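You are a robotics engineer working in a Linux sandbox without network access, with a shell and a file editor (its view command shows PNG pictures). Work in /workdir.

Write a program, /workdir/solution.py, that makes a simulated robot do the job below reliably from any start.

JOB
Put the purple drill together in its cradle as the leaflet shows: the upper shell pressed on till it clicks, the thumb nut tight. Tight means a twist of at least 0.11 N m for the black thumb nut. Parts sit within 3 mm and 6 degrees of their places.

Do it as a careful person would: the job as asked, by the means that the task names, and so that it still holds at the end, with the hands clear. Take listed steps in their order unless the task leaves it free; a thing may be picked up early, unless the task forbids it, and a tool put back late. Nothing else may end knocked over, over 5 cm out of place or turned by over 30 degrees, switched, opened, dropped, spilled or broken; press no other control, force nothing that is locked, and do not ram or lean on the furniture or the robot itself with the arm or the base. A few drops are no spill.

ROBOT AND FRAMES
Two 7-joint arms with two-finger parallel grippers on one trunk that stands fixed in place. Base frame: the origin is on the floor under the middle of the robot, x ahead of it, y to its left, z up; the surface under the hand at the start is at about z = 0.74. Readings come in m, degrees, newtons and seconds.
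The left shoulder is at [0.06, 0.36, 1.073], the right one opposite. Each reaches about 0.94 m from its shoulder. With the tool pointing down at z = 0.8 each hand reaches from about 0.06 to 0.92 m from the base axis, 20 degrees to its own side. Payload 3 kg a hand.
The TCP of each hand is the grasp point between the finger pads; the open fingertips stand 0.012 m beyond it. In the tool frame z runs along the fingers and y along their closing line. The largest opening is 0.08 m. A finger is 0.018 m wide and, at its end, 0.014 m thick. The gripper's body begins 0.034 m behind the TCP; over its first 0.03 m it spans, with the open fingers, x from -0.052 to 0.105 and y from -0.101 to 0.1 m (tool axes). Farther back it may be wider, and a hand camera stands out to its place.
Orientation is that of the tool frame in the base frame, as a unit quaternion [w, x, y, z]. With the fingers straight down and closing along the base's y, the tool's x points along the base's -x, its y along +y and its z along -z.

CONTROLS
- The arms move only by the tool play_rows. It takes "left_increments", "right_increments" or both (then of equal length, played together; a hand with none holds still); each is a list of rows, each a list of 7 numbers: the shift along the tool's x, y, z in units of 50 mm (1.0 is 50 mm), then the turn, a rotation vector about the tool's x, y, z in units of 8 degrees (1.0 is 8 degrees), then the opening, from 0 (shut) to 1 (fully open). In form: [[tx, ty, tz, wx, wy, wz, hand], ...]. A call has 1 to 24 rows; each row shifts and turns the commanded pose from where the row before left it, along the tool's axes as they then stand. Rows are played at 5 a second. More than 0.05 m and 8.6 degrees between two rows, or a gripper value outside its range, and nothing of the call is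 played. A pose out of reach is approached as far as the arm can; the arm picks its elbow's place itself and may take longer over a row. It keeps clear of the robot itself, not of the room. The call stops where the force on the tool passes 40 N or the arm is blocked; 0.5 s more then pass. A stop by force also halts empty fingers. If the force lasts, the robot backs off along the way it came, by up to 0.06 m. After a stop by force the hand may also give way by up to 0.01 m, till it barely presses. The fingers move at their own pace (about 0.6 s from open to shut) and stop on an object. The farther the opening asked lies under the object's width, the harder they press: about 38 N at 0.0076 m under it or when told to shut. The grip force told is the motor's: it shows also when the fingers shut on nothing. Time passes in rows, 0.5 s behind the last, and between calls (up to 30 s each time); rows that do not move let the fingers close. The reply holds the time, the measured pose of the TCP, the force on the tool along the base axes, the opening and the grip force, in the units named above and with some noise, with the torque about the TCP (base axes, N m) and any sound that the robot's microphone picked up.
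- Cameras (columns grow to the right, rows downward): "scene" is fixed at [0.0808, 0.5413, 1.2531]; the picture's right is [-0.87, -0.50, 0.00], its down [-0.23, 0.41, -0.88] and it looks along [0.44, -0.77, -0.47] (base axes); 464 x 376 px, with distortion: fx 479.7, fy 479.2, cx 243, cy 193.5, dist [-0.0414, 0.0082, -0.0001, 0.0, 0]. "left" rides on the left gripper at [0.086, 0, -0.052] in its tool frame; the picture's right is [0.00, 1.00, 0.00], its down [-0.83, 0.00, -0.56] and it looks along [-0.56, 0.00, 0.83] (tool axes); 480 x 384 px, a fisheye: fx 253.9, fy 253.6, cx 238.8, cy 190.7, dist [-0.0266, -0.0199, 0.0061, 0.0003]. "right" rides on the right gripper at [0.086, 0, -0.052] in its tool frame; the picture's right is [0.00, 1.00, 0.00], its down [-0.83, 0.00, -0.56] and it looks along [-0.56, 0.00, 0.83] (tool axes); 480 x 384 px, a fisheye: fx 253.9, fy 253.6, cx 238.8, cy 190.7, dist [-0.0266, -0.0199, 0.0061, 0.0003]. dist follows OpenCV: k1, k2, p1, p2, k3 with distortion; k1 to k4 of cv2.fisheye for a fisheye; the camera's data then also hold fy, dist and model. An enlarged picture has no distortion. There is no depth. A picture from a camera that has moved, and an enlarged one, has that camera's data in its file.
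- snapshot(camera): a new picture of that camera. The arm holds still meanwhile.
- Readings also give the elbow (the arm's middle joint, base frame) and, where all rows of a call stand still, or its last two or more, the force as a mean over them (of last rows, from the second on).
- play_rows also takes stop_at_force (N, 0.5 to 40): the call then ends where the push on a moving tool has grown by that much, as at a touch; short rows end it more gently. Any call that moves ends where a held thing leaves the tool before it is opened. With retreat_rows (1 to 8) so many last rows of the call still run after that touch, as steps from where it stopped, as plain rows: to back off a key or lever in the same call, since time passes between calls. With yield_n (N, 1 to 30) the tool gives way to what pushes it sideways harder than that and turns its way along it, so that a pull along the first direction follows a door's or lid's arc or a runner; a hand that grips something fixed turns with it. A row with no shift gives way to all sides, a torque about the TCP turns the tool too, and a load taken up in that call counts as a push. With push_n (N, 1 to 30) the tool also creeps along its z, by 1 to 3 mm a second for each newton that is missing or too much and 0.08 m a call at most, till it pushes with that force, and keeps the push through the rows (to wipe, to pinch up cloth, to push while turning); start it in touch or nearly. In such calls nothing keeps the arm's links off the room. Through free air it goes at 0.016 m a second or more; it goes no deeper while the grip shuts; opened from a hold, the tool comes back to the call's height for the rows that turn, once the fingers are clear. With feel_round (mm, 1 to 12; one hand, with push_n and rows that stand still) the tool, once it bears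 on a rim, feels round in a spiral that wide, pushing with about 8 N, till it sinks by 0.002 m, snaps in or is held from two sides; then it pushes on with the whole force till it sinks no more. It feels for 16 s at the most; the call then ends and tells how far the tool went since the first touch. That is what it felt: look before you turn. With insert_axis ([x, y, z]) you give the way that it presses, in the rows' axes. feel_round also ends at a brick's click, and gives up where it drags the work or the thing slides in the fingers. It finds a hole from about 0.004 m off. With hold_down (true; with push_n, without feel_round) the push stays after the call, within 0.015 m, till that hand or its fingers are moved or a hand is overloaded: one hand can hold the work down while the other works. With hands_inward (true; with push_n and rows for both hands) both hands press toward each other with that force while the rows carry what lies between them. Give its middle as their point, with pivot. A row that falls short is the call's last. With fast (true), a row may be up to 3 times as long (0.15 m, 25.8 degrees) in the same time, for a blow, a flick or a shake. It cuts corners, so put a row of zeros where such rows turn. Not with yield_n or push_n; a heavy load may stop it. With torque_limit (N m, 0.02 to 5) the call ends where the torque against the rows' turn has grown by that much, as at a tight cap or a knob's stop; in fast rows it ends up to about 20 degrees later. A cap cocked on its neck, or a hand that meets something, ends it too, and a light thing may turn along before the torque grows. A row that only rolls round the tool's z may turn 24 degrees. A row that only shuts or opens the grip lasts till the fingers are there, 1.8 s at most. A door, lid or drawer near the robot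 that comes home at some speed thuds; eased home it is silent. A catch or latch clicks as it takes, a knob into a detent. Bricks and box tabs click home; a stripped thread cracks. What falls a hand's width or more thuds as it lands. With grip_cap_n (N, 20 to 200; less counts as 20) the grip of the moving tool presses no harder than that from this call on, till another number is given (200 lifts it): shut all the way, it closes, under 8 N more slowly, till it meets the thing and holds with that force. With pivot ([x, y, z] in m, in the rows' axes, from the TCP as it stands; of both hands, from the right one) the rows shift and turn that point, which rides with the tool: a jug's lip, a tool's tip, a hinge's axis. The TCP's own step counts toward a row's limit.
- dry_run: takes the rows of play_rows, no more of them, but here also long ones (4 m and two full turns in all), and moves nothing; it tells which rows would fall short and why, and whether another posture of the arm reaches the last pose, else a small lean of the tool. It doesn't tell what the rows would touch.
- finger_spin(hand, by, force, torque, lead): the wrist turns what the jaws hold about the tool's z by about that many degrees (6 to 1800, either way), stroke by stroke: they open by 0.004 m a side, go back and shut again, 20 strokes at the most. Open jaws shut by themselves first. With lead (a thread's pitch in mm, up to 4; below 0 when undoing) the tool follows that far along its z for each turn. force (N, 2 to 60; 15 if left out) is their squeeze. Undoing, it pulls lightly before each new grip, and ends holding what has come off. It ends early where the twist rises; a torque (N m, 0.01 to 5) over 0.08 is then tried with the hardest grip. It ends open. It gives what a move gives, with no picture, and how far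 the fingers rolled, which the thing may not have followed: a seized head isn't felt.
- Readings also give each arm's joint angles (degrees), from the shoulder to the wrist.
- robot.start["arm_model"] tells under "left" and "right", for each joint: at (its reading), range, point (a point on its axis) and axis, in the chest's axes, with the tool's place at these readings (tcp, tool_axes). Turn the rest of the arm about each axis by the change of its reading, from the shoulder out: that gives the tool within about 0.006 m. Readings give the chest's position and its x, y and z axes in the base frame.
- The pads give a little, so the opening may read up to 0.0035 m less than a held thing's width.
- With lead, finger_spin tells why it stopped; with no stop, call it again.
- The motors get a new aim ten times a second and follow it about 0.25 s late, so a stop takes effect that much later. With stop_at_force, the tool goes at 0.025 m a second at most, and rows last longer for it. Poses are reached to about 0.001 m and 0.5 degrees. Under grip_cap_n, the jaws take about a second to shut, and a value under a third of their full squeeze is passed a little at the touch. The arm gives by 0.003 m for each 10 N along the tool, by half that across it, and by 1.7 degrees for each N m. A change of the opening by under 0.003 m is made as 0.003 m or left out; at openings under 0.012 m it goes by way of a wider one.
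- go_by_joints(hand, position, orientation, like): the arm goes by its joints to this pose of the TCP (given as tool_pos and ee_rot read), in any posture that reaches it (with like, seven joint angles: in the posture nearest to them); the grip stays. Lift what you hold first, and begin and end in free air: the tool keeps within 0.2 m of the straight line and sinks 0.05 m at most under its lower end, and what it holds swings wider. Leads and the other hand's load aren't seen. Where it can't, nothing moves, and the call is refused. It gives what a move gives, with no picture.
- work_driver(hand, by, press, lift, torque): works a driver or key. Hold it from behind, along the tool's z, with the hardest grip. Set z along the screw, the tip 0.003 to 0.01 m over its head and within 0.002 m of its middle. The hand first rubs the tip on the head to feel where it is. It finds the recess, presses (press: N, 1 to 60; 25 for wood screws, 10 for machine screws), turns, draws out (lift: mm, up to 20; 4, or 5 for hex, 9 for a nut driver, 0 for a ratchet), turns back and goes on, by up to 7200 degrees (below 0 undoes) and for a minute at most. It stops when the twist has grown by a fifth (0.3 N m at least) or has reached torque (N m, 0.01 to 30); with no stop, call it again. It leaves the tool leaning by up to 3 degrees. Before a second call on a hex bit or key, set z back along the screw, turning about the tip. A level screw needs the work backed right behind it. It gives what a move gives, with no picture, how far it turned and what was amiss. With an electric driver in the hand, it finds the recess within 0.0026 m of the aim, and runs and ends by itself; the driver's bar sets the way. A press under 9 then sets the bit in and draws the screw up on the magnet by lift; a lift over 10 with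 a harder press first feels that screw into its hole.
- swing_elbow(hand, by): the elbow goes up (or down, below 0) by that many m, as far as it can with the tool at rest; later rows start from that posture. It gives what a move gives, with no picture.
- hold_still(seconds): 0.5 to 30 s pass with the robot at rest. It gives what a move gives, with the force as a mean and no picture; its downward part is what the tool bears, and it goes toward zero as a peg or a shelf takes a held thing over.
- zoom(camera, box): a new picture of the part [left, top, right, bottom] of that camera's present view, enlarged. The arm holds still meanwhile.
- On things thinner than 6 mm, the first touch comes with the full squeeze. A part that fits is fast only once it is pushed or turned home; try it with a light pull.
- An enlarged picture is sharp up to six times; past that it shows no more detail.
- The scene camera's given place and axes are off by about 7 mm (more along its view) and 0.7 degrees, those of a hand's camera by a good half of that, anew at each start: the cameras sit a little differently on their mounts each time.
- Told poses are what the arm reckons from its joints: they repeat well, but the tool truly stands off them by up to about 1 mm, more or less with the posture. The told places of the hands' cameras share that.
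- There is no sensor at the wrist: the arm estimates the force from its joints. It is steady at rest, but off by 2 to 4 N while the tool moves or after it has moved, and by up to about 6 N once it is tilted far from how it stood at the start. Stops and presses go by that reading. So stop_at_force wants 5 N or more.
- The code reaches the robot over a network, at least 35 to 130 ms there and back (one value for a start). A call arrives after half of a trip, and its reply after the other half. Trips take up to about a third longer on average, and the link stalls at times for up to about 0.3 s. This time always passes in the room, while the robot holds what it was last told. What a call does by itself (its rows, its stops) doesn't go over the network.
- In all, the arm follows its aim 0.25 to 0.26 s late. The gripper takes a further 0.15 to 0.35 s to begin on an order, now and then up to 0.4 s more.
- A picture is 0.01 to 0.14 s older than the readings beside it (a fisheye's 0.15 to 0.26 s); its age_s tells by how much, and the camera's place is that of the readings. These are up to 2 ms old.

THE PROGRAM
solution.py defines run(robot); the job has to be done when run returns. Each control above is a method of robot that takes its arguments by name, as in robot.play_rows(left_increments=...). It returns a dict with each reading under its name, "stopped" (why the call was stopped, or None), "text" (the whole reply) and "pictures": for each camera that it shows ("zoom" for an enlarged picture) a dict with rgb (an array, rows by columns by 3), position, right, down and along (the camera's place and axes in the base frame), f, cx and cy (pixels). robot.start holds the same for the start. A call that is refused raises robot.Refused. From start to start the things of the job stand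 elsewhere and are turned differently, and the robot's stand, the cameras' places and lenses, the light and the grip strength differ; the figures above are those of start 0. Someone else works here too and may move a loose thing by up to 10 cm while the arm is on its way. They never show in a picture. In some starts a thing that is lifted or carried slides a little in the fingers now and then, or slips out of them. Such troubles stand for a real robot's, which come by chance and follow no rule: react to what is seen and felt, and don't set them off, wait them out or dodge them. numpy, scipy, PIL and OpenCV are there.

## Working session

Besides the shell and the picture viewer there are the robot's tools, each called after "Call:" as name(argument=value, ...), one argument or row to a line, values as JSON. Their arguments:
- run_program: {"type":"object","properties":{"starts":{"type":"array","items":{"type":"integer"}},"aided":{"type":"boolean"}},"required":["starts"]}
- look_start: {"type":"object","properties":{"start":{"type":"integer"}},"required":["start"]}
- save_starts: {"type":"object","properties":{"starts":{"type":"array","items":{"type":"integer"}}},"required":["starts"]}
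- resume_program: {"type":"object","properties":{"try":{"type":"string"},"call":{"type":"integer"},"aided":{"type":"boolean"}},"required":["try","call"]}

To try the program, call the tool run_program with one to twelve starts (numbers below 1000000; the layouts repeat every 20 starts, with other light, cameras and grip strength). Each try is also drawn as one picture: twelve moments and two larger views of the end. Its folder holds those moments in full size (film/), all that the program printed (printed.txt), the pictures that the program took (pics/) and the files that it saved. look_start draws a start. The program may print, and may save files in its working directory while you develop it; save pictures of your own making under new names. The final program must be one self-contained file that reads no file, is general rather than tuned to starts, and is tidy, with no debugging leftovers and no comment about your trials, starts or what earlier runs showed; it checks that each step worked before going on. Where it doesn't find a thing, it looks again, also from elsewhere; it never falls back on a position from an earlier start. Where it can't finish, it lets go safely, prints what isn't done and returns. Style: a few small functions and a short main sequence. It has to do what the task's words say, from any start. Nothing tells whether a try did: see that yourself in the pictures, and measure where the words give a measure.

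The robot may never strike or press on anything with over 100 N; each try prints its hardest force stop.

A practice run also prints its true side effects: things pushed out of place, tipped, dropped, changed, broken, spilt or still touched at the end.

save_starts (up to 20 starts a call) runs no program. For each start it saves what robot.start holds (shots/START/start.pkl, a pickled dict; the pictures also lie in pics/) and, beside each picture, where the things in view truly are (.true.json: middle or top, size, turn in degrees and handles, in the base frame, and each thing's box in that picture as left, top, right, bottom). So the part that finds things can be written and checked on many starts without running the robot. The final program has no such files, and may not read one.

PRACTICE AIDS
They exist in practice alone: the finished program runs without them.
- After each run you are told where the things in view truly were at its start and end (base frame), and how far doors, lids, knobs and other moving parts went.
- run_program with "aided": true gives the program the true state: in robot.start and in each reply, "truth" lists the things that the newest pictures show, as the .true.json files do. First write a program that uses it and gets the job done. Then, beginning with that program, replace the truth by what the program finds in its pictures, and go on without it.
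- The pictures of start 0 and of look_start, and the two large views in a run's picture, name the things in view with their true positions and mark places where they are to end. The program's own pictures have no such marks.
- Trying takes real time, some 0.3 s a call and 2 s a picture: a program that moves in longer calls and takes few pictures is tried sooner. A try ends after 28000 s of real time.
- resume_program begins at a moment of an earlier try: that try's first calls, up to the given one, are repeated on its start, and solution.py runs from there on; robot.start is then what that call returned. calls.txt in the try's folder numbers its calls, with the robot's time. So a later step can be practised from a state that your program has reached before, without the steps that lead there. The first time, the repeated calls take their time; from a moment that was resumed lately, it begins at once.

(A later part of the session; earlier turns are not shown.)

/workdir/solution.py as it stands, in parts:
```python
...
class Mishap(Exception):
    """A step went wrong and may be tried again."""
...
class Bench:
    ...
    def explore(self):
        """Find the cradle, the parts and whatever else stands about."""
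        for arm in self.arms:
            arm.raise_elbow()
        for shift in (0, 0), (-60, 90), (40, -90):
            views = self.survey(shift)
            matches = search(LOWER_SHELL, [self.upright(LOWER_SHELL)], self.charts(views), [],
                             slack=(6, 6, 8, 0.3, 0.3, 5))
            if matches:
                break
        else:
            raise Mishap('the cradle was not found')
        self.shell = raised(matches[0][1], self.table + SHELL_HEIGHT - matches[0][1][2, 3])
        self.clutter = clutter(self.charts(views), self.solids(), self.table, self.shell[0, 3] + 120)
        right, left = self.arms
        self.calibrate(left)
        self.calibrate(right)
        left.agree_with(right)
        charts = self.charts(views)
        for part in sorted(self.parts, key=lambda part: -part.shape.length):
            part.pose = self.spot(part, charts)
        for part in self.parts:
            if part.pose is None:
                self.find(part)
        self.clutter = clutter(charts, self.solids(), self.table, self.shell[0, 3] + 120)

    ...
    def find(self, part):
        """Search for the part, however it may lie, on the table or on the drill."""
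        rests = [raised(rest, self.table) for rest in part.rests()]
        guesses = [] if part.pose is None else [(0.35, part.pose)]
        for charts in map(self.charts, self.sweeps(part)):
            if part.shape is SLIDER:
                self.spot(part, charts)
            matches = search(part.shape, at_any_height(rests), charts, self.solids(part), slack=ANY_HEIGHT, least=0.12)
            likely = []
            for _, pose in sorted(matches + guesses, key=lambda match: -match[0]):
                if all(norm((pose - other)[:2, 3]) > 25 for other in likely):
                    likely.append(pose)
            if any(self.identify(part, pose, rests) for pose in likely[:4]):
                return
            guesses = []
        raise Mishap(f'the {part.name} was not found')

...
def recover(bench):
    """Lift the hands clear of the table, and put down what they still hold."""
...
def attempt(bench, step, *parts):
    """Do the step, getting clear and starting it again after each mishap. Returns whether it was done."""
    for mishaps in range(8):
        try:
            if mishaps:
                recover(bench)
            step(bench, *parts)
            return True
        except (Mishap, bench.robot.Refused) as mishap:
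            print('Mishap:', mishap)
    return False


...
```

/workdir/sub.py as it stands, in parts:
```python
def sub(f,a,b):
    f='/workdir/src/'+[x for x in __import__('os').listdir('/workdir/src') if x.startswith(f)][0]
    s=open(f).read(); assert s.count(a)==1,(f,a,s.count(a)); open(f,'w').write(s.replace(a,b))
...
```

```bash
cd /workdir && cp src/c_vision.py tmp/c_vision_propped.py && cp src_bak11/c_vision.py src/ && cat src/a_geometry.py src/b_models.py
```

```text
"""Put the purple drill together in its cradle.

Lengths are in mm and angles in degrees. A pose is a 4 x 4 matrix in the base frame.
Every part has a small 3-D model. It is found by its colours, measured by fitting the
model's edges to enlarged hand-camera pictures, and measured again in the fingers.
"""
from dataclasses import dataclass, replace
from functools import cache
from itertools import product

import cv2
import numpy as np
from numpy.linalg import inv, norm
from scipy.linalg import block_diag
from scipy.ndimage import maximum_filter
from scipy.optimize import least_squares
from scipy.spatial import ConvexHull, KDTree
from scipy.spatial.transform import Rotation


class Mishap(Exception):
    """A step went wrong and may be tried again."""


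# ---------------------------------------------------------------- geometry

def frame(x=0, y=0, z=0, rx=0, ry=0, rz=0):
    """The pose with this shift and this rotation vector."""
    pose = np.eye(4)
    pose[:3, :3] = cv2.Rodrigues(np.radians([rx, ry, rz], dtype=float))[0]
    pose[:3, 3] = x, y, z
    return pose


def unframe(pose):
    return np.r_[pose[:3, 3], Rotation.from_matrix(pose[:3, :3]).as_rotvec(degrees=True)]


def moved(pose, points):
    return points @ pose[:3, :3].T + pose[:3, 3]


def raised(pose, height):
    return frame(z=height) @ pose


def apart(a, b):
    """Distance and angle between two poses."""
    step = unframe(inv(a) @ b)
    return norm(step[:3]), norm(step[3:])


def tilt_of(pose):
    return np.degrees(np.arccos(np.clip(pose[2, 2], -1, 1)))


def box(x0, x1, y0, y1, z0, z1):
    return np.array(list(product((x0, x1), (y0, y1), (z0, z1))), float)


def ring(x, y, z, radius, start=0, end=360):
    a = np.radians(np.linspace(start, end, round((end - start) / 9) + 1))
    return np.c_[x + radius * np.cos(a), y + radius * np.sin(a), np.full(len(a), z)]


def rod(x0, x1, radius, end_radius=None):
    """A cylinder or cone along x."""
    return np.vstack([ring(0, 0, x0, radius), ring(0, 0, x1, end_radius or radius)])[:, [2, 0, 1]]


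def post(x, y, radius, z0, z1):
    return np.vstack([ring(x, y, z0, radius), ring(x, y, z1, radius)])


def prism(corners, z0, z1):
    return np.array([(x, y, z) for x, y in corners for z in (z0, z1)], float)


def slab(x0, x1, y0, y1, z0, z1, radius):
    """A box with round upright corners."""
    return np.vstack([post(x, y, radius, z0, z1)
                      for x in (x0 + radius, x1 - radius) for y in (y0 + radius, y1 - radius)])


def line(z, *corners):
    return np.array([(x, y, z) for x, y in corners], float)


def rectangle(x0, x1, y0, y1, z):
    return line(z, (x0, y0), (x1, y0), (x1, y1), (x0, y1), (x0, y0))


def skin(solid, step=3):
    """Points all over the surface of a convex solid."""
    points = []
    for a, b, c in solid[ConvexHull(solid).simplices]:
        n = int(max(norm(a - b), norm(b - c), norm(c - a)) / step) + 1
        i, j = np.triu_indices(n + 1)
        points.append(a + np.outer(j / n, b - a) + np.outer(i / n, c - b))
    points = np.vstack(points)
    return points[np.unique(np.round(points / (0.5 * step)), axis=0, return_index=True)[1]]


class Solid:
    """A coloured convex body: its corners, its faces (outward normal and offset) and a ball around it."""

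    def __init__(self, colour, corners, faces=None):
        self.colour, self.corners = colour, corners
        self.faces = np.unique(ConvexHull(corners).equations.round(5), axis=0) if faces is None else faces
        self.centre = corners.mean(0)
        self.radius = norm(corners - self.centre, axis=1).max()

    def at(self, pose):
        return Solid(self.colour, moved(pose, self.corners), self.faces @ inv(pose))

    def contains(self, points):
        return (points @ self.faces[:, :3].T + self.faces[:, 3]).max(1) < 0


def hidden(points, eye, solids):
    """Which points lie behind one of these solids, seen from eye."""
    covered = np.zeros(len(points), bool)
    rays = (points - eye) / norm(points - eye, axis=1, keepdims=True)
    for solid in solids:
        way = solid.centre - eye
        near = np.flatnonzero(way @ way - (rays @ way) ** 2 < solid.radius ** 2)
        normals, offsets = solid.faces[:, :3], solid.faces[:, 3] + 0.05
        here, there = points[near] @ normals.T + offsets, normals @ eye + offsets
        cut = here / (here - there + 1e-12)
        enter = np.where((here > 0) & (there < 0), cut, 0).max(1)
        leave = np.where((here < 0) & (there > 0), cut, 1).min(1)
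        covered[near] |= (enter < leave) & ~((here > 0) & (there > 0)).any(1)
    return covered


def hull_edges(solid):
    """Each edge of a convex solid with the normals of the two faces that meet there."""
    hull = ConvexHull(solid)
    normals = hull.equations[:, :3]
    for face, k in product(range(len(normals)), range(3)):
        other = hull.neighbors[face, k]
        if other > face and normals[face] @ normals[other] < 0.9999:
            yield *solid[np.delete(hull.simplices[face], k)], normals[face], normals[other]


class Shape:
    """Coloured convex solids. Those in `crisp` show their edges, rounded by a radius; so do the lines in `marks`."""

    def __init__(self, crisp=(), soft=(), marks=()):
        self.solids = [Solid(*solid[:2]) for solid in (*soft, *crisp)]
        self.colours = sorted({solid.colour for solid in self.solids})
        self.corners = np.vstack([solid.corners for solid in self.solids])
        self.length = np.ptp(self.corners, axis=0).max()
        self.skin = np.vstack([skin(solid.corners) for solid in self.solids])
        edges = [(*edge, edge[2] @ edge[3] < 0.9, radius) for _, solid, radius in crisp for edge in hull_edges(solid)]
        for mark in marks:
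            facing = np.array([0, 0, np.copysign(1, mark[0, 2])])
            edges += [(a, b, facing, facing, True, 0) for a, b in zip(mark, mark[1:])]
        samples = []
        for a, b, *rest in edges:
            length = norm(b - a)
            margin, n = (max(1, rest[-1]) / length if length > 6 else 0), max(1, int(length / 1.2))
            samples += [(a + (b - a) * (margin + (1 - 2 * margin) * (i + 0.5) / n), (b - a) / length, *rest)
                        for i in range(n)]
        self.points, self.tangents, self.one, self.other, self.sharp, self.radii = map(np.array, zip(*samples))

    def edges_from(self, eye):
        """The edge points that can be seen from eye, and their directions."""
        one, other = (((eye - self.points) * normal).sum(1) > 0 for normal in (self.one, self.other))
        shown = np.flatnonzero((one != other) | (one & self.sharp))
        shown = shown[~hidden(self.points[shown], eye, self.solids)]
        points, tangents, out = self.points[shown], self.tangents[shown], (self.one + self.other)[shown]
        across = np.cross(tangents, points - eye)
        bulge = np.where((one != other)[shown, None], across * (across * out).sum(1, keepdims=True), out)
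        inward = 2 * out / (out ** 2).sum(1, keepdims=True)
        return points + self.radii[shown, None] * (bulge / norm(bulge, axis=1, keepdims=True) - inward), tangents

    def at(self, pose):
        return [solid.at(pose) for solid in self.solids]

    def bottom(self, pose):
        return moved(pose, self.corners)[:, 2].min()


def extents(pose, boxes):
    """The least and the greatest x, y, z of each box (x0, x1, y0, y1, z0, z1 about pose)."""
    middle = moved(pose, (boxes[:, 1::2] + boxes[:, ::2]) / 2)
    half = (boxes[:, 1::2] - boxes[:, ::2]) / 2 @ np.abs(pose[:3, :3]).T
    return middle - half, middle + half


def within(points, low, high):
    return points.take(np.flatnonzero(cv2.inRange(points[None], low, high)), axis=0) if len(points) else points


def clearance(pose, boxes, points, most=12.5):
    """The least distance from the boxes about pose to the points; below 0 inside."""
    lows, highs = extents(pose, boxes)
    points = within(points, lows.min(0) - most, highs.max(0) + most)
    for limits, low, high in zip(boxes, lows, highs):
        near = (within(points, low - most, high + most) - pose[:3, 3]) @ pose[:3, :3]
        if len(near):
            outside = np.maximum(limits[::2] - near, near - limits[1::2])
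            most = min(most, (norm(np.maximum(outside, 0), axis=1) + np.minimum(outside.max(1), 0)).min())
        if most < 0:
            break
    return most


def thinned(points, cell=(2, 2, 7)):
    """The highest of these points in each little cell."""
    points = points[np.argsort(-points[:, 2])]
    return points[np.unique(np.floor(points / cell) @ [1e8, 1e4, 1], return_index=True)[1]]


# ---------------------------------------------------------------- the drill
# The lower shell's frame lies in its top face, x toward the chuck and y toward the head.

SHELL_HEIGHT = 39
STUD = (-46, -78.5)
HEAD = slab(-69, 69, 40.5, 98.5, 0, 1, 6)[:, :2]
FOOT = slab(-62, 47, -98.5, -58.5, 0, 1, 6)[:, :2]
NECK = [(-30, 41), (20, 41), (20, 3), (9, -11), (-30, 18)]
HANDLE = [(-30, 18), (10, -5), (2.5, -59), (-44, -59)]

LOWER_SHELL = Shape(
    crisp=[('grey', post(*STUD, 2.45, 0, 48.5), 0)],
    soft=[('wood', slab(-90.5, 90, 19, 120, -38, -9, 28)), ('wood', box(70, 114, 28, 111, -38, -9)),
          ('wood', slab(-83, 68.5, -120, -37, -38, -9, 24)),
          ('wood', prism([(-51, 22), (41, 22), (41, -5), (27, -40), (-61, -40)], -38, -9)),
          *[('purple', prism(outline, -9, 0)) for outline in (HEAD, FOOT, NECK, HANDLE)]],
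    marks=[line(0, (4.6, 63), (4.6, 50.9), (-60.6, 50.9), (-60.6, 88.1), (4.6, 88.1), (4.6, 76)),
           line(0, (7.9, 63), (7.9, 46.9), (61.6, 46.9), (61.6, 57)),
           line(0, (7.9, 76), (7.9, 92.1), (61.6, 92.1), (61.6, 82)),
           rectangle(-11.6, 13.6, 34.4, 44.6, 0), rectangle(-29.6, -6.4, -53.1, -11.9, 0),
           line(0, (9.6, 31.1), (-19.6, 31.1), (-19.6, -2.1), (9.6, -2.1), (9.6, 6)),
           line(0, (-26, -92.1), (-31.6, -92.1), (-31.6, -70.9), (7.6, -70.9), (7.6, -92.1), (2, -92.1)),
           line(0, (39.6, -68.9), (22.4, -68.9), (22.4, -88.1), (39.6, -88.1)),
           line(0, (-54, 98.5), (62, 98.5)), line(0, (-69, 56), (-69, 84)),
           line(0, (69, 46), (69, 57)), line(0, (69, 82), (69, 92)),
           line(0, (30, 40.5), (62, 40.5)), line(0, (-54, 40.5), (-38, 40.5)),
           line(0, (12, -58.5), (40, -58.5)), line(0, (-62, -92), (-62, -65)),
           line(0, (-54, -98.5), (-27, -98.5)), line(0, (3, -98.5), (40, -98.5)),
           line(0, (47, -72), (47, -64)), line(0, (47, -93), (47, -85))])

GEARBOX = Shape(crisp=[
    ('grey', box(-68.5, -62.5, -22, -5.4, -22, 22), 0.5), ('grey', box(-68.5, -62.5, 5.4, 22, -22, 22), 0.5),
    ('grey', box(-62.5, -56.5, -22, 22, -22, 22), 0.5), ('grey', rod(-56.5, -16.2, 22), 0.6),
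    ('grey', rod(-30.4, -26.3, 22.2), 0), ('grey', rod(-16.2, -6.4, 11), 0), ('black', rod(-6.4, 15.7, 21.3), 0),
    ('black', rod(19.6, 51.6, 19.2), 0), ('grey', np.vstack([rod(51.6, 60, 19, 17.4), rod(60, 68.6, 17.4, 11.5)]), 0)])

MOTOR = Shape(crisp=[
    ('black', rod(-35.8, -31.2, 16.1), 0.5), ('steel', rod(-31.2, 24, 18), 0.9), ('steel', rod(-15, 11.1, 18.3), 0),
    ('black', box(24, 28, -18, 18, -18, 18), 1), ('yellow', rod(28, 35.1, 3.9), 0)],
    marks=[rectangle(-27.9, -20.9, -4, 4, 18.1)])

TRIGGER = Shape(crisp=[('black', box(-14, 14, -16, 16, -12, 12), 1.1),
                       ('red', box(13, 38.6, -8.2, 13.1, -6.4, 6.4), 1.4)],
                soft=[('grey', box(-10, 10, -11, 11, 11.8, 11.9))], marks=[rectangle(-10, 10, -11, 11, 12.2)])

SLIDER_BARS = [('red', box(-7, 7, -4.45, 4.45, -27, 27), 1.9), ('red', box(-12, 12, -4.5, 4.5, -5, 5), 1.1)]
STAND_BLOCK = ('wood', slab(-25, 25, -20, 20, -29, -5, 4), 0)
SLIDER, STAND, SLIDER_IN_STAND = Shape(SLIDER_BARS), Shape([STAND_BLOCK]), Shape([STAND_BLOCK, *SLIDER_BARS])

BOARD = Shape(crisp=[('green', box(-11, 11, -20, 20, -11, 2.2), 0.8),
                     *[('grey', box(-10, 10, y - 1.1, y + 1.1, 2, 11), 0) for y in 4.44 * np.arange(-4, 5)]])

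LIGHT = Shape(crisp=[('grey', box(-8, 8, -9, 9, -9.85, 9.85), 0.55), ('yellow', box(7, 17.9, -5, 5, -4.9, 4.9), 1.8)])

CONTACTS = Shape(crisp=[('blue', box(-19, 19, -10, 10, -11, 11), 1),
                        *[('yellow', box(x - 0.9, x + 0.9, -25, -10, -5, 5), 0) for x in (-10, 10)]])

INLAY = np.vstack([ring(-8.5, -4.5, 21.1, 8.5, -16, 164), ring(-20.5, -46.5, 21.1, 8.5, 164, 344)])
UPPER_SHELL = Shape(
    crisp=[('purple', post(-27, -78.5, 2.5, 21, 28.3), 0)],
    soft=[*[('purple', np.vstack([prism(outline, 0, top - 8),
                                  prism(0.86 * (outline - np.mean(outline, 0)) + np.mean(outline, 0), top - 1, top)]))
            for outline, top in ((HEAD, 26.6), (FOOT, 20.8), (np.array(NECK), 20.8), (np.array(HANDLE), 20.8))],
          ('black', box(0, 50, 64.5, 78.5, 26, 27)), ('black', prism(INLAY[:, :2], 20, 21))],
    marks=[rectangle(0, 50, 64.45, 78.55, 27.15), ring(*STUD, 21.05, 3.36), np.vstack([INLAY, INLAY[:1]]),
           np.array([(-6.65, 34.35, 23.7), (8.65, 34.35, 23.7), (8.65, 44.65, 26.75), (-6.65, 44.65, 26.75),
                     (-6.65, 34.35, 23.7)]),
           *[rectangle(x, x + 2.5, y - 4, y + 4, 27) for x in range(-49, -24, 6) for y in (61.5, 77.5)]])

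HOLDER = Shape(crisp=[('orange', slab(-32, 32, -9, 9, -6, 6, 5), 0)],
               marks=[*(ring(x, 0, z, 3.2) for x in (-23, -4) for z in (-6, 6)),
                      line(7.5, (26, -0.55), (19.4, -1.9), (4, -1.9), (4, 1.9), (19.4, 1.9), (26, 0.55))])

NUT = Shape(crisp=[('black', post(0, 0, 11.1, -2.8, 9), 0), ('black', post(0, 0, 6.2, -9, -2.8), 0)],
            marks=[ring(0, 0, 9, 3.65), ring(0, 0, -9, 3.65)])


@dataclass
class Grip:
    """The fingers close along the part's y, turned by yaw, and reach past point by one of the depths.

    If need be they may stand to the side by up to slide. On a round grip they may roll about point.
    """
    point: tuple
    yaw: float
    width: float
    depths: tuple
    cost: float = 0
    slide: float = 0
    round: bool = False


@dataclass(eq=False)
class Part:
    """A part, its seat in the lower shell's frame, and where it is now.

    It goes into its seat from the height entry, and may be let go up to drop above it.
    Till it is pressed or screwed home, it stands proud by so much.
    It looks the same after each of its turns about z, and after each of its flips about x and y.
    While it is upset, it may lie anyhow and its pose is only a guess.
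    """
    name: str
    shape: Shape
    seat: tuple
    entry: float
    drop: float
    grips: list
    turns: tuple = (0,)
    flips: tuple = ()
    proud: int = 0
    pose: np.ndarray = None
    upset: bool = False
    seated: bool = False
    tried_grips: tuple = ()

    def likenesses(self):
        return [frame(0, 0, 0, *flip) @ frame(rz=turn) for flip in ((0, 0), *self.flips) for turn in self.turns]

    def rests(self):
        """The different ways in which the part can lie on a level of height 0, the upright one first."""
        found = []
        for rx, ry in (0, 0), (180, 0), (90, 0), (-90, 0), (0, 90), (0, -90):
            rest = frame(rx=rx, ry=ry)
            known = any((rest @ same)[2, :3] @ other[2, :3] > 0.9 for same in self.likenesses() for other in found)
            if not known and np.ptp(moved(rest, self.shape.corners)[:, 2]) < 75:
                found.append(raised(rest, -self.shape.bottom(rest)))
        return found


def drill_parts():
    """The parts in the leaflet's order."""
    return [
        Part('gearbox', GEARBOX, (77, 69.5, 0), 22, 14,
             [Grip((4.5, 0, 0), 0, 43, (6, 4), 0, round=True), Grip((31, 0, 0), 0, 38, (6, 4), 12, round=True),
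              Grip((-42, 0, 0), 0, 44, (6, 4), 16, round=True)], flips=((180, 0),)),
        Part('motor', MOTOR, (-24, 69.5, 0), 26, 17,
             [Grip((-2, 0, 0), 0, 36.2, (5.5, 4), 0, 14, round=True), Grip((-0.4, 0, 10), 90, 71, (18,), 30)],
             flips=((90, 0), (180, 0), (-90, 0))),
        Part('trigger switch', TRIGGER, (-5, 14.5, 0), 12, 5,
             [Grip((0, 0, 12), 0, 32, (10.5, 8), 0, 12), Grip((26, 2.5, 6), 0, 21.3, (10,), 20),
              Grip((12.5, 2.5, 12), 90, 53, (17,), 20, 8)]),
        Part('direction slider', SLIDER, (1, 39.5, 0), 27, 4,
             [Grip((0, y, 27), 90, 14, (13, 10), 0) for y in (-3, 3)]
             + [Grip((x, 0, 27), 0, 9.2, (7,), 15) for x in (-3, 3)], (0, 180), ((180, 0),)),
        Part('speed board', BOARD, (-18, -32.5, 0), 11, 4,
             [Grip((0, 0, 11), 90, 20, (7,), 0, 16), Grip((0, 0, 11), 0, 40, (17, 14), 10, 12)], (0, 180)),
        Part('work light', LIGHT, (31, -78.5, 0), 10, 4,
             [Grip((0, 0, 9.8), 0, 18.2, (8.5,), 0, 11), Grip((5, 0, 9.8), 90, 26, (15, 12), 15, 9)],
             flips=((180, 0),)),
        Part('contact block', CONTACTS, (-12, -81.5, 0), 11, 4,
             [Grip((0, 0, 10.7), 0, 20.2, (5,), 0, 18), Grip((0, 0, 10.7), 90, 38, (17, 12), 10, 12)],
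             flips=((0, 180),)),
        Part('upper shell', UPPER_SHELL, (0, 0, 0), 49, 0,
             [Grip((-14.5, -20, 20), 81, 44, (17,)), Grip((-17.5, -38, 20), 81, 45, (17,), 8),
              Grip((28, -78.5, 20), 0, 40, (17,), 30), Grip((-48, 69.5, 20), 0, 58, (17,), 30),
              Grip((42, 69.5, 20), 0, 58, (17,), 30)], proud=3),
        Part('bit holder', HOLDER, (-23, -78.5, 27.1), 28, 3,
             [Grip((x, 0, 6), 0, 18, (10, 7), abs(x - 6) / 3, 8) for x in (6, 20, -12)]
             + [Grip((0, 0, 6), 90, 64, (10,), 15, 6)]),
        Part('thumb nut', NUT, (*STUD, 42.8), 15.5, 7,
             [Grip((0, 0, 9), yaw, 22, (10,), 0, 4) for yaw in range(0, 180, 15)], tuple(range(0, 360, 15)), proud=6)]
```

```bash
cd /workdir && cat src_bak11/c_vision.py src/d_arm.py; cat sub.py
```

```text
# ---------------------------------------------------------------- pictures

# Each colour is a stretch in log(red / green), log(blue / green), counted from the mat's colour.
COLOURS = {'mat': ((0, 0), (0.02, 0.01), 0.05), 'green': ((-0.15, -0.13), (-0.9, -0.5), 0.08),
           'grey': ((0.19, 0.16), (0.13, 0.1), 0.05), 'black': ((0.2, 0.14), (0.13, 0.07), 0.05),
           'red': ((0.62, 0.1), (1.35, -0.1), 0.14), 'blue': ((-0.02, 0.42), (-0.5, 0.6), 0.11),
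           'yellow': ((0.18, -0.17), (0.35, -1.5), 0.11), 'orange': ((0.36, -0.15), (0.75, -0.8), 0.11),
           'purple': ((0.28, 0.33), (0.45, 0.6), 0.06), 'wood': ((0.33, -0.14), (0.6, -0.27), 0.08),
           'steel': ((0.17, 0.16), (0.19, -0.01), 0.06)}
CELL = 2
ON_TABLE = (4, 4, 0.2, 0.1, 0.1, 5)
ANY_HEIGHT = (4, 4, 4, 1, 1, 5)
IN_HAND = (3, 0.5, 3, 1, 6, 1)


def camera_pose(picture):
    axes = np.array([picture[key] for key in ('right', 'down', 'along')]).T
    return frame(*1000 * np.array(picture['position']), *Rotation.from_matrix(axes).as_rotvec(degrees=True))


def sample(image, pixels):
    pixels = pixels.astype(np.float32)
    return cv2.remap(image, pixels[..., 0], pixels[..., 1], cv2.INTER_LINEAR, borderMode=cv2.BORDER_REPLICATE)


class View:
    """An enlarged picture of a hand camera."""

    def __init__(self, arm, picture):
        self.arm, self.told = arm, raised(camera_pose(picture), -arm.height_error)
        self.f, self.middle = picture['f'], np.array([picture['cx'], picture['cy']])
        self.image = cv2.GaussianBlur(picture['rgb'].astype(np.float32), (0, 0), 0.7)
        self.size = np.array(self.image.shape[1::-1])
        self.tool = self.told @ inv(arm.mount)
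        level = np.log(self.image[::6, ::6] + 8).reshape(-1, 3)
        if arm.mat is None:
            arm.mat = np.median(level, axis=0)
        alike = np.ptp(level - arm.mat, axis=1) < 0.08
        self.mat = np.median(level[alike], axis=0) if alike.mean() > 0.1 else arm.mat
        self.fingers = arm.blinds(self.tool)

    @property
    def pose(self):
        return self.told @ self.arm.camera_error

    def pixels(self, points):
        seen = moved(inv(self.pose), points)
        return seen[..., :2] / np.maximum(seen[..., 2:], 1) * self.f + self.middle

    def inside(self, pixels, margin=4):
        return ((pixels > margin) & (pixels < self.size - margin)).all(-1)


def find_edges(image, pixels, normals, width):
    """How far along its normal each pixel lies from the likeliest edge, and how clear that edge is."""
    steps = np.arange(-np.ceil(3 * width) - 2, np.ceil(3 * width) + 2.1, 0.5)
    across = pixels[:, None] + steps[:, None] * normals[:, None]
    profile = sum(sample(image, across + k * normals[:, None, ::-1] * [1, -1]) for k in (-1.5, 0, 1.5)) / 3
    slope = norm(profile[:, 3:] - profile[:, :-3], axis=2)
    before, peak, after, steps = slope[:, :-2], slope[:, 1:-1], slope[:, 2:], steps[1:-4] + 0.75
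    faint = 300 * np.clip(profile[:, 2:-3].mean(2) / 120, 0.2, 1)
    merit = ((peak >= after) & (peak > before)) * peak ** 2 / (peak ** 2 + faint) * np.exp(-0.5 * (steps / width) ** 2)
    best = np.arange(len(pixels)), merit.argmax(1)
    bend = np.minimum(before[best] - 2 * peak[best] + after[best], -1e-6)
    return steps[best[1]] + np.clip(0.25 * (before[best] - after[best]) / bend, -0.5, 0.5), merit[best]


def edges_in(view, shape, pose, others):
    """The shape's edge points that this view shows, and their directions."""
    eye = view.pose[:3, 3]
    points, tangents = shape.edges_from(moved(inv(pose), eye))
    placed = moved(pose, points)
    shown = view.inside(view.pixels(placed)) & ~hidden(placed, eye, [*others, *view.fingers])
    return points[shown], tangents[shown]


def edge_equations(view, points, tangents, pose, width):
    """What the edges in a view say about a small move of the shape, and of the camera."""
    pixels = view.pixels(moved(pose, points))
    normals = (view.pixels(moved(pose, points + 0.1 * tangents)) - pixels)[:, ::-1] * [1, -1]
    normals /= norm(normals, axis=1, keepdims=True) + 1e-12
    to_camera = inv(view.pose) @ pose
    seen = moved(to_camera, points)
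    scale = view.f / seen[:, 2:]
    offsets, merit = find_edges(view.image, pixels, normals, max(1.0, width * np.median(scale)))
    pull = scale * np.c_[normals, -(normals * seen[:, :2]).sum(1) / seen[:, 2]]
    own = pull @ to_camera[:3, :3]
    rows = np.c_[own, np.radians(np.cross(points, own)), -pull, -np.radians(np.cross(seen, pull))]
    return rows, offsets, merit


def fit(shape, pose, views, slack, others=(), width=2.0, calibrate=False, axes=None):
    """The pose at which the shape's edges lie on those in the views, and how well they do (0 to 1).

    slack says how far the given pose may be off along and about the axes (the base's, if none are given),
    width how far to look for an edge. With calibrate, the camera's place on the hand is corrected too.
    """
    turn = (pose if axes is None else inv(axes) @ pose)[:3, :3]
    camera_slack = (4, 4, 4, 0.5, 0.5, 0.5) if calibrate else (1e-6,) * 6
    prior = block_diag(turn, turn, np.eye(6)) / np.r_[slack, camera_slack][:, None]
    total = np.zeros(12)
    for widths in np.geomspace(width, 0.4, 6), (0.3, 0.25, 0.25):
        edges = [(view, *edges_in(view, shape, pose, others)) for view in views]
        edges = [shown for shown in edges if len(shown[1]) > 15]
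        if not edges:
            return pose, 0.0
        for width in widths:
            rows, offsets, merit = map(np.concatenate, zip(*(edge_equations(*e, pose, width) for e in edges)))
            trust = np.sqrt(merit) / 3
            step = np.linalg.lstsq(np.r_[rows * trust[:, None], prior],
                                   np.r_[offsets * trust, -prior @ total], rcond=None)[0]
            total += step
            pose = pose @ frame(*step[:6])
            if calibrate:
                views[0].arm.camera_error = views[0].arm.camera_error @ frame(*step[6:])
    return pose, merit.sum() / (len(merit) + 5)


def likeliest(shape, poses, view, others, step, count=6):
    """The first of the poses, and those at which the shape's edges meet most edges in the view."""
    points, tangents = edges_in(view, shape, poses[0], others)
    if len(points) < 15:
        return poses[:1]
    points, tangents = (values[::len(points) // 200 + 1] for values in (points, tangents))
    scale = step * view.f / norm(moved(inv(view.pose) @ poses[0], points), axis=1).mean()
    smooth = cv2.GaussianBlur(view.image, (0, 0), 0.25 * scale)
    pixels, ahead = (view.pixels(np.array([moved(pose, points + k * tangents) for pose in poses])) for k in (0, 0.1))
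    normals = (ahead - pixels)[..., ::-1] * [1, -1]
    normals *= 0.4 * scale / (norm(normals, axis=2, keepdims=True) + 1e-12)
    contrast = norm(sample(smooth, pixels + normals) - sample(smooth, pixels - normals), axis=2)
    scores, found = (contrast / (contrast + 30)).mean(1), [0]
    for _ in range(count):
        scores[np.abs(pixels - pixels[found[-1]]).max((1, 2)) < 1.5 * scale] = 0
        found.append(scores.argmax())
    return [poses[k] for k in found]


def best_fit(shape, poses, view, slack, others=(), step=1, axes=None):
    """The best fit from any of the poses, which lie about step apart; the first of them is the expected one."""
    fits = [fit(shape, start, [view], slack, others, 0.8 * step, axes=axes)
            for start in likeliest(shape, poses, view, others, step)]
    return max(fits, key=lambda found: found[1] + 0.02 * (found is fits[0]))


def colour_maps(image, mat):
    """For each colour, how well each pixel matches it (0 to 1)."""
    level = np.log(image + 8) - mat
    tint, light = level[..., ::2] - level[..., 1:2], level.mean(-1)
    maps = {}
    for name, (a, b, spread) in COLOURS.items():
        a, way = np.float32(a), np.float32(np.subtract(b, a))
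        off = tint - a - np.clip((tint - a) @ way / (way @ way), 0, 1)[..., None] * way
        maps[name] = np.exp(-0.5 * (off ** 2).sum(-1) / (spread * np.clip(0.5 - light, 1, 2)) ** 2)
    maps['mat'] *= np.clip(3 * light + 3.7, 0, 1)
    maps['grey'] *= np.clip(1.5 * light + 1, 0.2, 1)
    maps['black'] *= np.clip(0.7 - 2 * light, 0.1, 1)
    maps['grey'] = np.maximum(maps['grey'], (image.min(-1) > 215) & (image.max(-1) > 245))
    maps['steel'] = np.maximum(maps['steel'], maps['grey'])
    maps['green'] = np.max([maps['green'], 0.5 * maps['grey'], 0.5 * maps['black']], axis=0)
    return maps


class Chart:
    """The colours of a view, laid out on a level grid a little over the table."""

    def __init__(self, view, table):
        self.view, self.eye, self.height = view, view.pose[:3, 3], table + 12
        rays = np.c_[(box(0, view.size[0], 0, view.size[1], 0, 0)[:, :2] - view.middle) / view.f, np.ones(8)]
        rays = rays @ view.pose[:3, :3].T
        rim = self.eye[:2] + rays[:, :2] / np.maximum(-rays[:, 2:], 0.3) * (self.eye[2] - self.height)
        self.origin = rim.min(0)
        self.size = tuple(np.int32(np.ptp(rim, axis=0) / CELL)[::-1])
        pixels = view.pixels(self.places(np.dstack(np.indices(self.size)[::-1])))
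        self.seen = view.inside(pixels, 1) & ~self.cover(view.fingers)
        self.colours = colour_maps(sample(view.image, pixels), view.mat)

    def places(self, cells):
        return np.insert(self.origin + CELL * cells, 2, self.height, axis=-1)

    def cells(self, points):
        stretch = (self.eye[2] - self.height) / np.maximum(self.eye[2] - points[..., 2:], 5)
        return (self.eye[:2] + (points - self.eye)[..., :2] * stretch - self.origin) / CELL

    def cover(self, solids):
        """Where these solids stand in the view."""
        canvas = np.zeros(self.size, np.uint8)
        for solid in solids:
            cv2.fillConvexPoly(canvas, cv2.convexHull(np.int32(self.cells(solid.corners).round())), 1)
        return canvas > 0

    def stencil(self, shape, pose):
        """Where each colour of the shape would show, and the mat around it; also the corner cell of that."""
        solids = sorted(shape.at(pose), key=lambda solid: -norm(solid.centre - self.eye))
        cells = self.cells(moved(pose, shape.corners))
        corner = np.int32(cells.min(0)) - 4
        canvas = np.zeros(np.int32(cells.max(0) - corner + 6)[::-1], np.uint8)
        for solid in solids:
            cv2.fillConvexPoly(canvas, cv2.convexHull(np.int32((self.cells(solid.corners) - corner).round())),
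                               1 + shape.colours.index(solid.colour))
        masks = {colour: canvas == k for k, colour in enumerate(shape.colours, 1) if (canvas == k).any()}
        masks['mat'] = (cv2.dilate(canvas, np.ones((5, 5))) > 0) & (canvas == 0)
        return masks, corner

    def evidence(self, shape, others):
        """The colour maps for this shape, less what the other things account for, and undecided where they hide it."""
        open_view, unexplained = self.seen & ~self.cover(others), np.float32(self.seen)
        for solid in sorted(others, key=lambda solid: solid.centre[2]):
            covered = self.seen & self.cover([solid])
            unexplained[covered] = np.maximum(0, 1 - 2 * self.colours[solid.colour][covered])
        maps = {colour: np.maximum(unexplained * self.colours[colour], 0.25 * ~open_view) for colour in shape.colours}
        maps['mat'] = np.where(open_view, self.colours['mat'], 0.6)
        return {colour: np.float32(image) for colour, image in maps.items()}

    def match(self, shape, pose, maps, reach):
        """How well the colours fit, for each shift of the pose by up to reach cells."""
        masks, corner = self.stencil(shape, pose)
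        size = np.add(masks['mat'].shape[::-1], 2 * reach)
        total = weights = 0
        for colour, mask in masks.items():
            patch = cv2.warpAffine(maps[colour], np.c_[np.eye(2), reach - corner], tuple(size),
                                   flags=cv2.INTER_NEAREST, borderValue=0.6 if colour == 'mat' else 0.25)
            weight = np.sqrt(mask.sum())
            total += weight * np.log(0.1 + cv2.matchTemplate(patch, np.float32(mask / mask.sum()), cv2.TM_CCORR))
            weights += weight
        return np.exp(total / weights) - 0.1

    def candidates(self, shape, rest, maps):
        """The likeliest poses of the shape, going by its colours, when it lies as rest does."""
        if any((maps[colour] > 0.4).sum() < 3 for colour in shape.colours if colour not in ('grey', 'yellow')):
            return
        middle, reach = self.origin + CELL * np.array(self.size[::-1]) / 2, max(self.size) // 2
        rough = np.max([self.match(shape, frame(*middle, rz=yaw) @ rest, maps, reach)
                        for yaw in range(0, 360, 20)], axis=0)
        for _ in range(3):
            _, best, _, cell = cv2.minMaxLoc(rough)
            if best < 0.38:
                return
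            cv2.circle(rough, cell, int(0.5 * shape.length / CELL), 0, -1)
            spot, found = middle + CELL * (np.array(cell) - reach), []
            for yaw in np.linspace(0, 360, max(45, int(shape.length)), endpoint=False):
                _, merit, _, shift = cv2.minMaxLoc(self.match(shape, frame(*spot, rz=yaw) @ rest, maps, 9))
                found.append((merit, frame(*spot + CELL * (np.array(shift) - 9), rz=yaw) @ rest))
            merits = np.array([merit for merit, _ in found])
            peaks = merits == maximum_filter(merits, len(merits) // 9, mode='wrap')
            peaks &= merits > max(0.45, 0.85 * merits.max())
            yield from (found[k][1] for k in np.argsort(-merits * peaks)[:4] if peaks[k])


def search(shape, rests, charts, others, guesses=(), slack=ON_TABLE, least=0.2):
    """The matches for the shape in these charts, the best first: each a merit (0 to 1) and a pose."""
    matches = []
    for chart in charts:
        maps = chart.evidence(shape, others)
        for pose in [*guesses, *(pose for rest in rests for pose in chart.candidates(shape, rest, maps))]:
            pose, edges = fit(shape, pose, [chart.view], slack, others, width=2.5)
            matches.append((edges * chart.match(shape, pose, maps, 1).max(), pose))
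    return sorted((match for match in matches if match[0] > least), key=lambda match: -match[0])


def at_any_height(rests):
    """These ways of lying on the table, and the same on the open and on the shut drill."""
    return [raised(rest, rise) for rest in rests for rise in (0, 37, 62)]


def level_starts(shape, rests, charts, others):
    """Likely poses of the shape, if it lies level at some height."""
    for rest in rests:
        for _, pose in search(shape, at_any_height([rest]), charts[:1], others, slack=ANY_HEIGHT)[:4]:
            ray = charts[0].eye - pose[:3, 3]
            along = [frame(*ray / ray[2] * rise) @ pose for rise in sorted(range(-24, 25), key=abs)]
            yield from likeliest(shape, along, charts[1].view, others, 2, count=2)


def edge_maps(view, place):
    """For each of eight directions, how near each pixel is to a clear edge that runs that way."""
    scale = view.f / norm(place - view.pose[:3, 3])
    smooth = cv2.GaussianBlur(view.image, (0, 0), 0.3 * scale)
    slope = np.stack([cv2.Scharr(smooth, -1, *order) for order in ((1, 0), (0, 1))], -1) * np.float32(scale / 32)
    faint, near, maps = 100 * np.clip(smooth.mean(2) / 120, 0.2, 1), np.ones((int(3 * scale) | 1,) * 2), []
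    for angle in np.arange(8) * np.pi / 8:
        along, across = (((slope @ np.float32([np.cos(a), np.sin(a)])) ** 2).sum(2) for a in (angle, angle + np.pi / 2))
        clear = np.maximum(0, across - 3 * along) / (across + faint)
        maps.append(cv2.GaussianBlur(cv2.dilate(clear, near), (0, 0), scale))
    return np.array(maps)


def edge_votes(shape, pose, view, maps, shifts):
    """How well the shape's edges meet those in the view, for each of these shifts of the pose."""
    eye = moved(inv(pose), view.pose[:3, 3])
    points, tangents = (values[::len(values) // 50 + 1] for values in shape.edges_from(eye))
    pixels, ahead = (view.pixels(moved(pose, points + k * tangents)) for k in (0, 0.1))
    direction = np.int32(np.arctan2(*(ahead - pixels).T[::-1]) * 8 / np.pi + 8.5) % 8
    offsets = np.int32(view.pixels(pose[:3, 3] + shifts) - view.pixels(pose[:3, 3]))
    strides = [1, view.size[0]]
    first = direction * view.size.prod() + np.int32(pixels) @ strides
    return maps.take(first[:, None] + offsets @ strides, mode='clip').sum(0) / (len(points) + 1)


def leaning_starts(shape, rests, charts, others):
    """Likely poses of the shape, if it is turned just anyhow at the place where its colours show."""
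    colours = [chart.evidence(shape, others) for chart in charts]
    poses = [pose for rest in at_any_height(rests) for pose in charts[0].candidates(shape, rest, colours[0])]
    if not poses:
        return []
    place = max(poses, key=lambda pose: sum(chart.match(shape, pose, maps, 3).max()
                                            for chart, maps in zip(charts, colours)))[:3, 3]
    views = [(chart.view, edge_maps(chart.view, place)) for chart in charts]
    shifts, found = np.array(list(product(range(-21, 22, 3), repeat=3))), []
    for turn in Rotation.random(1500, 0).as_rotvec(degrees=True):
        votes = sum(edge_votes(shape, frame(*place, *turn), *view, shifts) for view in views)
        found.append((votes.max(), frame(*place + shifts[votes.argmax()], *turn)))
    return [pose for _, pose in sorted(found, key=lambda match: -match[0])[:20]]


def recognise(shape, rests, charts, others, guesses=()):
    """The poses that fit a shape which may lie anyhow, the best first. Only the first chart is from straight above."""
    views, found = [chart.view for chart in charts], []
    for start in *guesses, *level_starts(shape, rests, charts, others), *leaning_starts(shape, rests, charts, others):
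        pose, merit = fit(shape, start, views, (4, 4, 4, 10, 10, 10), others, width=2.5)
        if merit > 0.38 and all(view.inside(view.pixels(pose[:3, 3])) for view in views):
            edges = sum(len(edges_in(view, shape, pose, others)[0]) for view in views)
            found.append((np.sqrt(edges) * (merit - 0.33), pose))
    return [pose for _, pose in sorted(found, key=lambda match: -match[0])]


def seen_shift(shape, a, b, view, others):
    """How far the shape's edges move across the view between two poses."""
    points, tangents = edges_in(view, shape, a, others)
    if not len(points):
        return 0
    across = np.cross(tangents @ a[:3, :3].T, moved(a, points) - view.pose[:3, 3])
    return np.percentile(np.abs(((moved(b, points) - moved(a, points)) * across).sum(1)) / norm(across, axis=1), 90)


def clutter(charts, known, table, behind):
    """Points on what stands on the mat besides the known solids. Paper beyond x = behind is a leaning leaflet."""
    grid = np.dstack([*np.mgrid[200:1100:5, -800:700:5], np.full((180, 300), table + 12)]).astype(float)
    seen, busy, paper = np.zeros((3, 180, 300))
    for chart in charts:
        bare = np.maximum(chart.colours['mat'], chart.colours['green'] > 0.55) > 0.1
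        bare |= cv2.dilate(np.uint8(chart.cover(known)), np.ones((11, 11))) > 0
        layers = np.float32(np.dstack([chart.seen, ~bare, chart.colours['grey']]) * chart.seen[..., None])
        layers = sample(np.pad(layers, ((1, 1), (1, 1), (0, 0))), chart.cells(grid) + 1)
        seen, busy, paper = seen + layers[..., 0], busy + layers[..., 1], paper + layers[..., 2]
    busy = cv2.morphologyEx(np.uint8((seen > 0.9) & (busy > 0.8 * seen)), cv2.MORPH_OPEN, np.ones((3, 3))) > 0
    paper = (busy & (cv2.blur(busy * paper / (seen + 1e-9), (21, 9)) > 0.27) & (grid[..., 0] > behind))
    depth = 5 * np.cumsum(np.cumsum(paper, axis=0) > 0, axis=0)
    busy |= (depth > 0) & (depth < 200)
    grid[..., 2] = table + np.where(depth > 0, np.minimum(1.95 * depth, 270), 72)
    walls = grid[busy & (cv2.erode(np.uint8(busy), np.ones((3, 3))) == 0)]
    points = np.vstack([grid[::2, ::2][busy[::2, ::2]], *(walls - [0, 0, drop] for drop in range(0, 270, 20))])
    return points[points[:, 2] > table]


# ---------------------------------------------------------------- arms

DOWN = frame(ry=180)


def tool_pose(position, yaw, lean=(0, 0)):
    """The tool pointing down, turned by yaw, then leant about the base's x and y."""
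    return frame(*position, *lean) @ frame(rz=yaw) @ DOWN


def lean_of(pose):
    axis = np.cross([0, 0, -1], pose[:3, 2])[:2]
    return axis / (norm(axis) + 1e-12) * np.degrees(np.arccos(np.clip(-pose[2, 2], -1, 1)))


@cache
def hand_boxes(opening):
    """The hand as boxes in the tool frame: x0, x1, y0, y1, z0, z1."""
    finger = np.array([(-9, 9, 0, 14.5, -8, 12), (-10, 10, 8, 21, -13, -5), (-11, 11, 8, 27, -34, -13)])
    finger = finger + np.array([0, 0, 1, 1, 0, 0]) * opening / 2
    body = [(-24, 24, -104, 104, -64, -34), (-33, 33, -104, 104, -100, -52), (-53, -29, -18, 18, -72, -38),
            (66, 106, -17, 17, -75, -34), (25, 80, -8, 8, -100, -55), (-75, 75, -105, 105, -140, -100),
            (-60, 60, -60, 60, -300, -140)]
    return np.vstack([finger, finger[:, [0, 1, 3, 2, 4, 5]] * [1, 1, -1, -1, 1, 1], body])


class Arm:
    """One arm with its gripper and its camera."""

    def __init__(self, robot, side):
        self.robot, self.side = robot, side
        self.sign = 1 if side == 'left' else -1
        start = robot.start
        self.shoulder = 1000 * np.add(start['chest position'], start['arm_model'][side]['point'][0])
        self.heard_click, self.height_error = False, 0
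        self.note(start)
        self.aim, self.grip = self.pose, 80
        self.lens = start['pictures'][side]
        self.mounts = [inv(self.pose) @ camera_pose(self.lens)]
        self.camera_error = np.eye(4)
        self.mat = self.shell = self.load = self.held = self.plainness = self.width = None

    def note(self, reply):
        w, x, y, z = reply[self.side + '_ee_rot']
        self.pose = frame(*1000 * np.array(reply[self.side + '_tool_pos']) - [0, 0, self.height_error],
                          *Rotation.from_quat([x, y, z, w]).as_rotvec(degrees=True))
        self.opening = 1000 * reply[self.side + '_opening']
        self.heard_click |= 'snap' in reply['text']
        self.reply = reply
        return reply

    def agree_with(self, other):
        """From now on reckon heights as the other arm does."""
        error = (self.shell - other.shell)[2, 3]
        self.pose, self.aim, self.shell = (raised(pose, -error) for pose in (self.pose, self.aim, self.shell))
        self.height_error += error

    @property
    def mount(self):
        """Where the robot says that the camera sits on the tool."""
        return frame(*np.median([unframe(mount) for mount in self.mounts], axis=0))

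    def blinds(self, pose):
        """The parts of the hand that stand in its camera's view."""
        return [Solid('black', box(*limits)).at(pose) for limits in hand_boxes(self.opening)[:7]]

    def stretch(self, pose):
        """The distance from the shoulder to the wrist."""
        joint = moved(pose, np.array([0, 0, -207])) - self.shoulder
        along = joint @ pose[:3, 2]
        return np.hypot(along, np.sqrt(joint @ joint - along ** 2) - 88)

    def spare_reach(self, pose):
        return min(719 - self.stretch(pose), self.stretch(pose) - 230)

    def wrist_yaw(self, pose):
        """The tool's yaw, unwound as the wrist holds it, and how far that is from the wrist's middle."""
        out = pose[:3, 3] - self.shoulder
        middle = np.degrees(np.arctan2(out[1], out[0])) - 45 * self.sign
        yaw = unframe(frame(0, 0, 0, *-lean_of(pose)) @ pose @ DOWN)[5]
        off = (yaw - middle + 180) % 360 - 180
        return middle + off, abs(off)

    def reaches(self, pose):
        return self.spare_reach(pose) > 8 and self.wrist_yaw(pose)[1] < 157

    def drawn_in(self, pose, spare=25):
        """The pose, brought nearer to the shoulder if it is too far out, or away if it is too near."""
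        way = (self.shoulder - pose[:3, 3])[:2] * np.sign(self.stretch(pose) - 470)
        for _ in range(200):
            if self.spare_reach(pose) >= spare:
                break
            pose = frame(*2 * way / norm(way)) @ pose
        return pose

    def line(self, start, goal, step):
        """Evenly spaced poses from start to goal that keep the wrist within its range."""
        a, b = (np.r_[pose[:3, 3], self.wrist_yaw(pose)[0], lean_of(pose)] for pose in (start, goal))
        n = int(max(norm(b[:3] - a[:3]) / step, (abs(b[3] - a[3]) + norm(b[4:] - a[4:])) / 7.5)) + 1
        return [tool_pose(v[:3], v[3], v[4:]) for v in np.linspace(a, b, n + 1)[1:]]

    def play(self, poses, **options):
        """Lead the tool through the poses. Returns why it was stopped, or None."""
        rows = []
        for pose in poses:
            rows.append([*map(float, unframe(inv(self.aim) @ pose) / [50, 50, 50, 8, 8, 8]), self.grip / 80])
            self.aim = pose
        for i in range(0, len(rows), 24):
            reply = self.note(self.robot.play_rows(**{self.side + '_increments': rows[i:i + 24]}, **options))
            if reply['stopped']:
                self.aim = self.pose
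                return reply['stopped']
        slack = unframe(inv(self.aim) @ self.pose)
        self.aim = self.aim @ frame(*slack * (0.3 if np.abs(slack).max() < 4 else 1))
        return None

    def move(self, goal, step=40, **options):
        return self.play(self.line(self.aim, goal, step), **options)

    def feel(self, goal, step, force):
        """Move gently till a touch. The force is a rough estimate, so a touch counts only if it comes twice."""
        return all(self.move(goal, step, stop_at_force=force) for _ in range(2))

    def go(self, stops):
        """Move through free air by way of these poses."""
        stopped = self.play([self.drawn_in(pose, 5)
                             for a, b in zip([self.aim, *stops], stops) for pose in self.line(a, b, 32)])
        if stopped:
            raise Mishap(f'the {self.side} arm was stopped: {stopped}')

    def settle(self, goal, points=np.zeros((1, 3)), tolerance=0.4):
        """Repeat a move until these points, which ride with the tool, are level with their goal."""
        for _ in range(12):
            self.go([goal])
            if np.abs(moved(self.pose, points) - moved(goal, points))[:, :2].max() < tolerance:
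                return

    def raise_elbow(self):
        """Keep the elbow up. Returns False if the shoulder has wound itself the wrong way round."""
        self.note(self.robot.swing_elbow(hand=self.side, by=0.3))
        angles = self.reply[self.side + '_joint angles']
        return abs(angles[2]) < 75

    def unwind(self):
        """Take up the present pose again, in a posture like the one at the start."""
        position, orientation = (list(self.reply[self.side + key]) for key in ('_tool_pos', '_ee_rot'))
        self.note(self.robot.go_by_joints(hand=self.side, position=position, orientation=orientation,
                                          like=self.robot.start[self.side + '_joint angles']))
        self.aim = self.pose

        self.grip = float(np.clip(opening, 0, 80))
        self.play([self.aim])

    def rest(self, seconds=0.5):
        return self.note(self.robot.hold_still(seconds=seconds))

    def look(self, points, margin=8):
        """An enlarged picture of the place where these points are."""
        self.rest()
        lens, (height, width) = self.lens, self.lens['rgb'].shape[:2]
        camera = self.pose @ self.mount @ self.camera_error
        behind = hidden(points, camera[:3, 3], self.blinds(self.pose)[-1:])
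        seen = moved(inv(camera), points if behind.all() else points[~behind])
        side = norm(seen[:, :2], axis=1, keepdims=True) + 1e-9
        angle = np.minimum(np.arctan2(side, seen[:, 2:]), 1)
        angle *= np.polyval([*lens['dist'][::-1], 1], angle ** 2)
        pixels = seen[:, :2] / side * angle * lens['f'] + [lens['cx'], lens['cy']]
        middle = np.clip((pixels.min(0) + pixels.max(0)) / 2, 30, [width - 30, height - 30])
        half = np.maximum(np.ptp(pixels, axis=0) / 2 + margin, 30)
        corners = np.clip([middle - half, middle + half], 0, [width, height])
        picture = self.robot.zoom(camera=self.side, box=[int(v) for v in corners.ravel()])['pictures']['zoom']
        view = View(self, picture)
        if self.shell is None:
            self.mounts.append(inv(self.pose) @ view.told)
        return view

def sub(f,a,b):
    f='/workdir/src/'+[x for x in __import__('os').listdir('/workdir/src') if x.startswith(f)][0]
    s=open(f).read(); assert s.count(a)==1,(f,a,s.count(a)); open(f,'w').write(s.replace(a,b))
def between(f,a,b,new):
    f='/workdir/src/'+[x for x in __import__('os').listdir('/workdir/src') if x.startswith(f)][0]
    s=open(f).read(); i=s.index(a); j=s.index(b,i) if b else len(s); open(f,'w').write(s[:i]+new+s[j:])
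```

```bash
cd /workdir && python - <<'E'
from sub import *
sub('a_','''    """A step went wrong and may be tried again."""
''','''    """A step went wrong and may be tried again."""


class Lost(Mishap):
    """A thing was not found, though the whole table was searched."""
''')
sub('e_',"raise Mishap('the cradle was not found')","raise Lost('the cradle was not found')")
sub('e_',"raise Mishap(f'the {part.name} was not found')","raise Lost(f'the {part.name} was not found')")
sub('f_','''    for mishaps in range(8):
        try:
            if mishaps:
                recover(bench)
            step(bench, *parts)
            return True
        except (Mishap, bench.robot.Refused) as mishap:
            print('Mishap:', mishap)
    return False
''','''    setbacks = 0
    while setbacks < 8:
        try:
            if setbacks:
                recover(bench)
            step(bench, *parts)
            return True
        except (Mishap, bench.robot.Refused) as mishap:
            print('Mishap:', mishap)
            setbacks += 3 if isinstance(mishap, Lost) else 1
    return False
''')
E
rm -rf src_bak12; cp -r src src_bak12
cat src/[a-f]_*.py > solution.py
python -c "import solution; print('ok')"; awk 'length>120' solution.py | wc -l; wc -l solution.py; python -m pyflakes solution.py 2>&1 | head
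python - <<'E'
import ast,re
s=open('/workdir/solution.py').read()
t=ast.parse(s)
names=set()
for n in ast.walk(t):
    if isinstance(n,(ast.FunctionDef,ast.ClassDef)): names.add(n.name)
    if isinstance(n,ast.alias): names.add((n.asname or n.name).split('.')[0])
for n in t.body:
    if isinstance(n,ast.Assign):
        for x in ast.walk(n.targets[0]):
            if isinstance(x,ast.Name): names.add(x.id)
print([n for n in names if len(re.findall(r'\b'+n+r'\b',s))<2])
E
grep -n "open(\|print(\|truth\|pickle" solution.py
```

```text
ok
0
1762 solution.py
python3.13: No module named pyflakes
['run']
1744:            print('Mishap:', mishap)
1762:        print('Not done: ' + ', '.join(step[0] for step in steps) if steps else 'The drill is together.')
```

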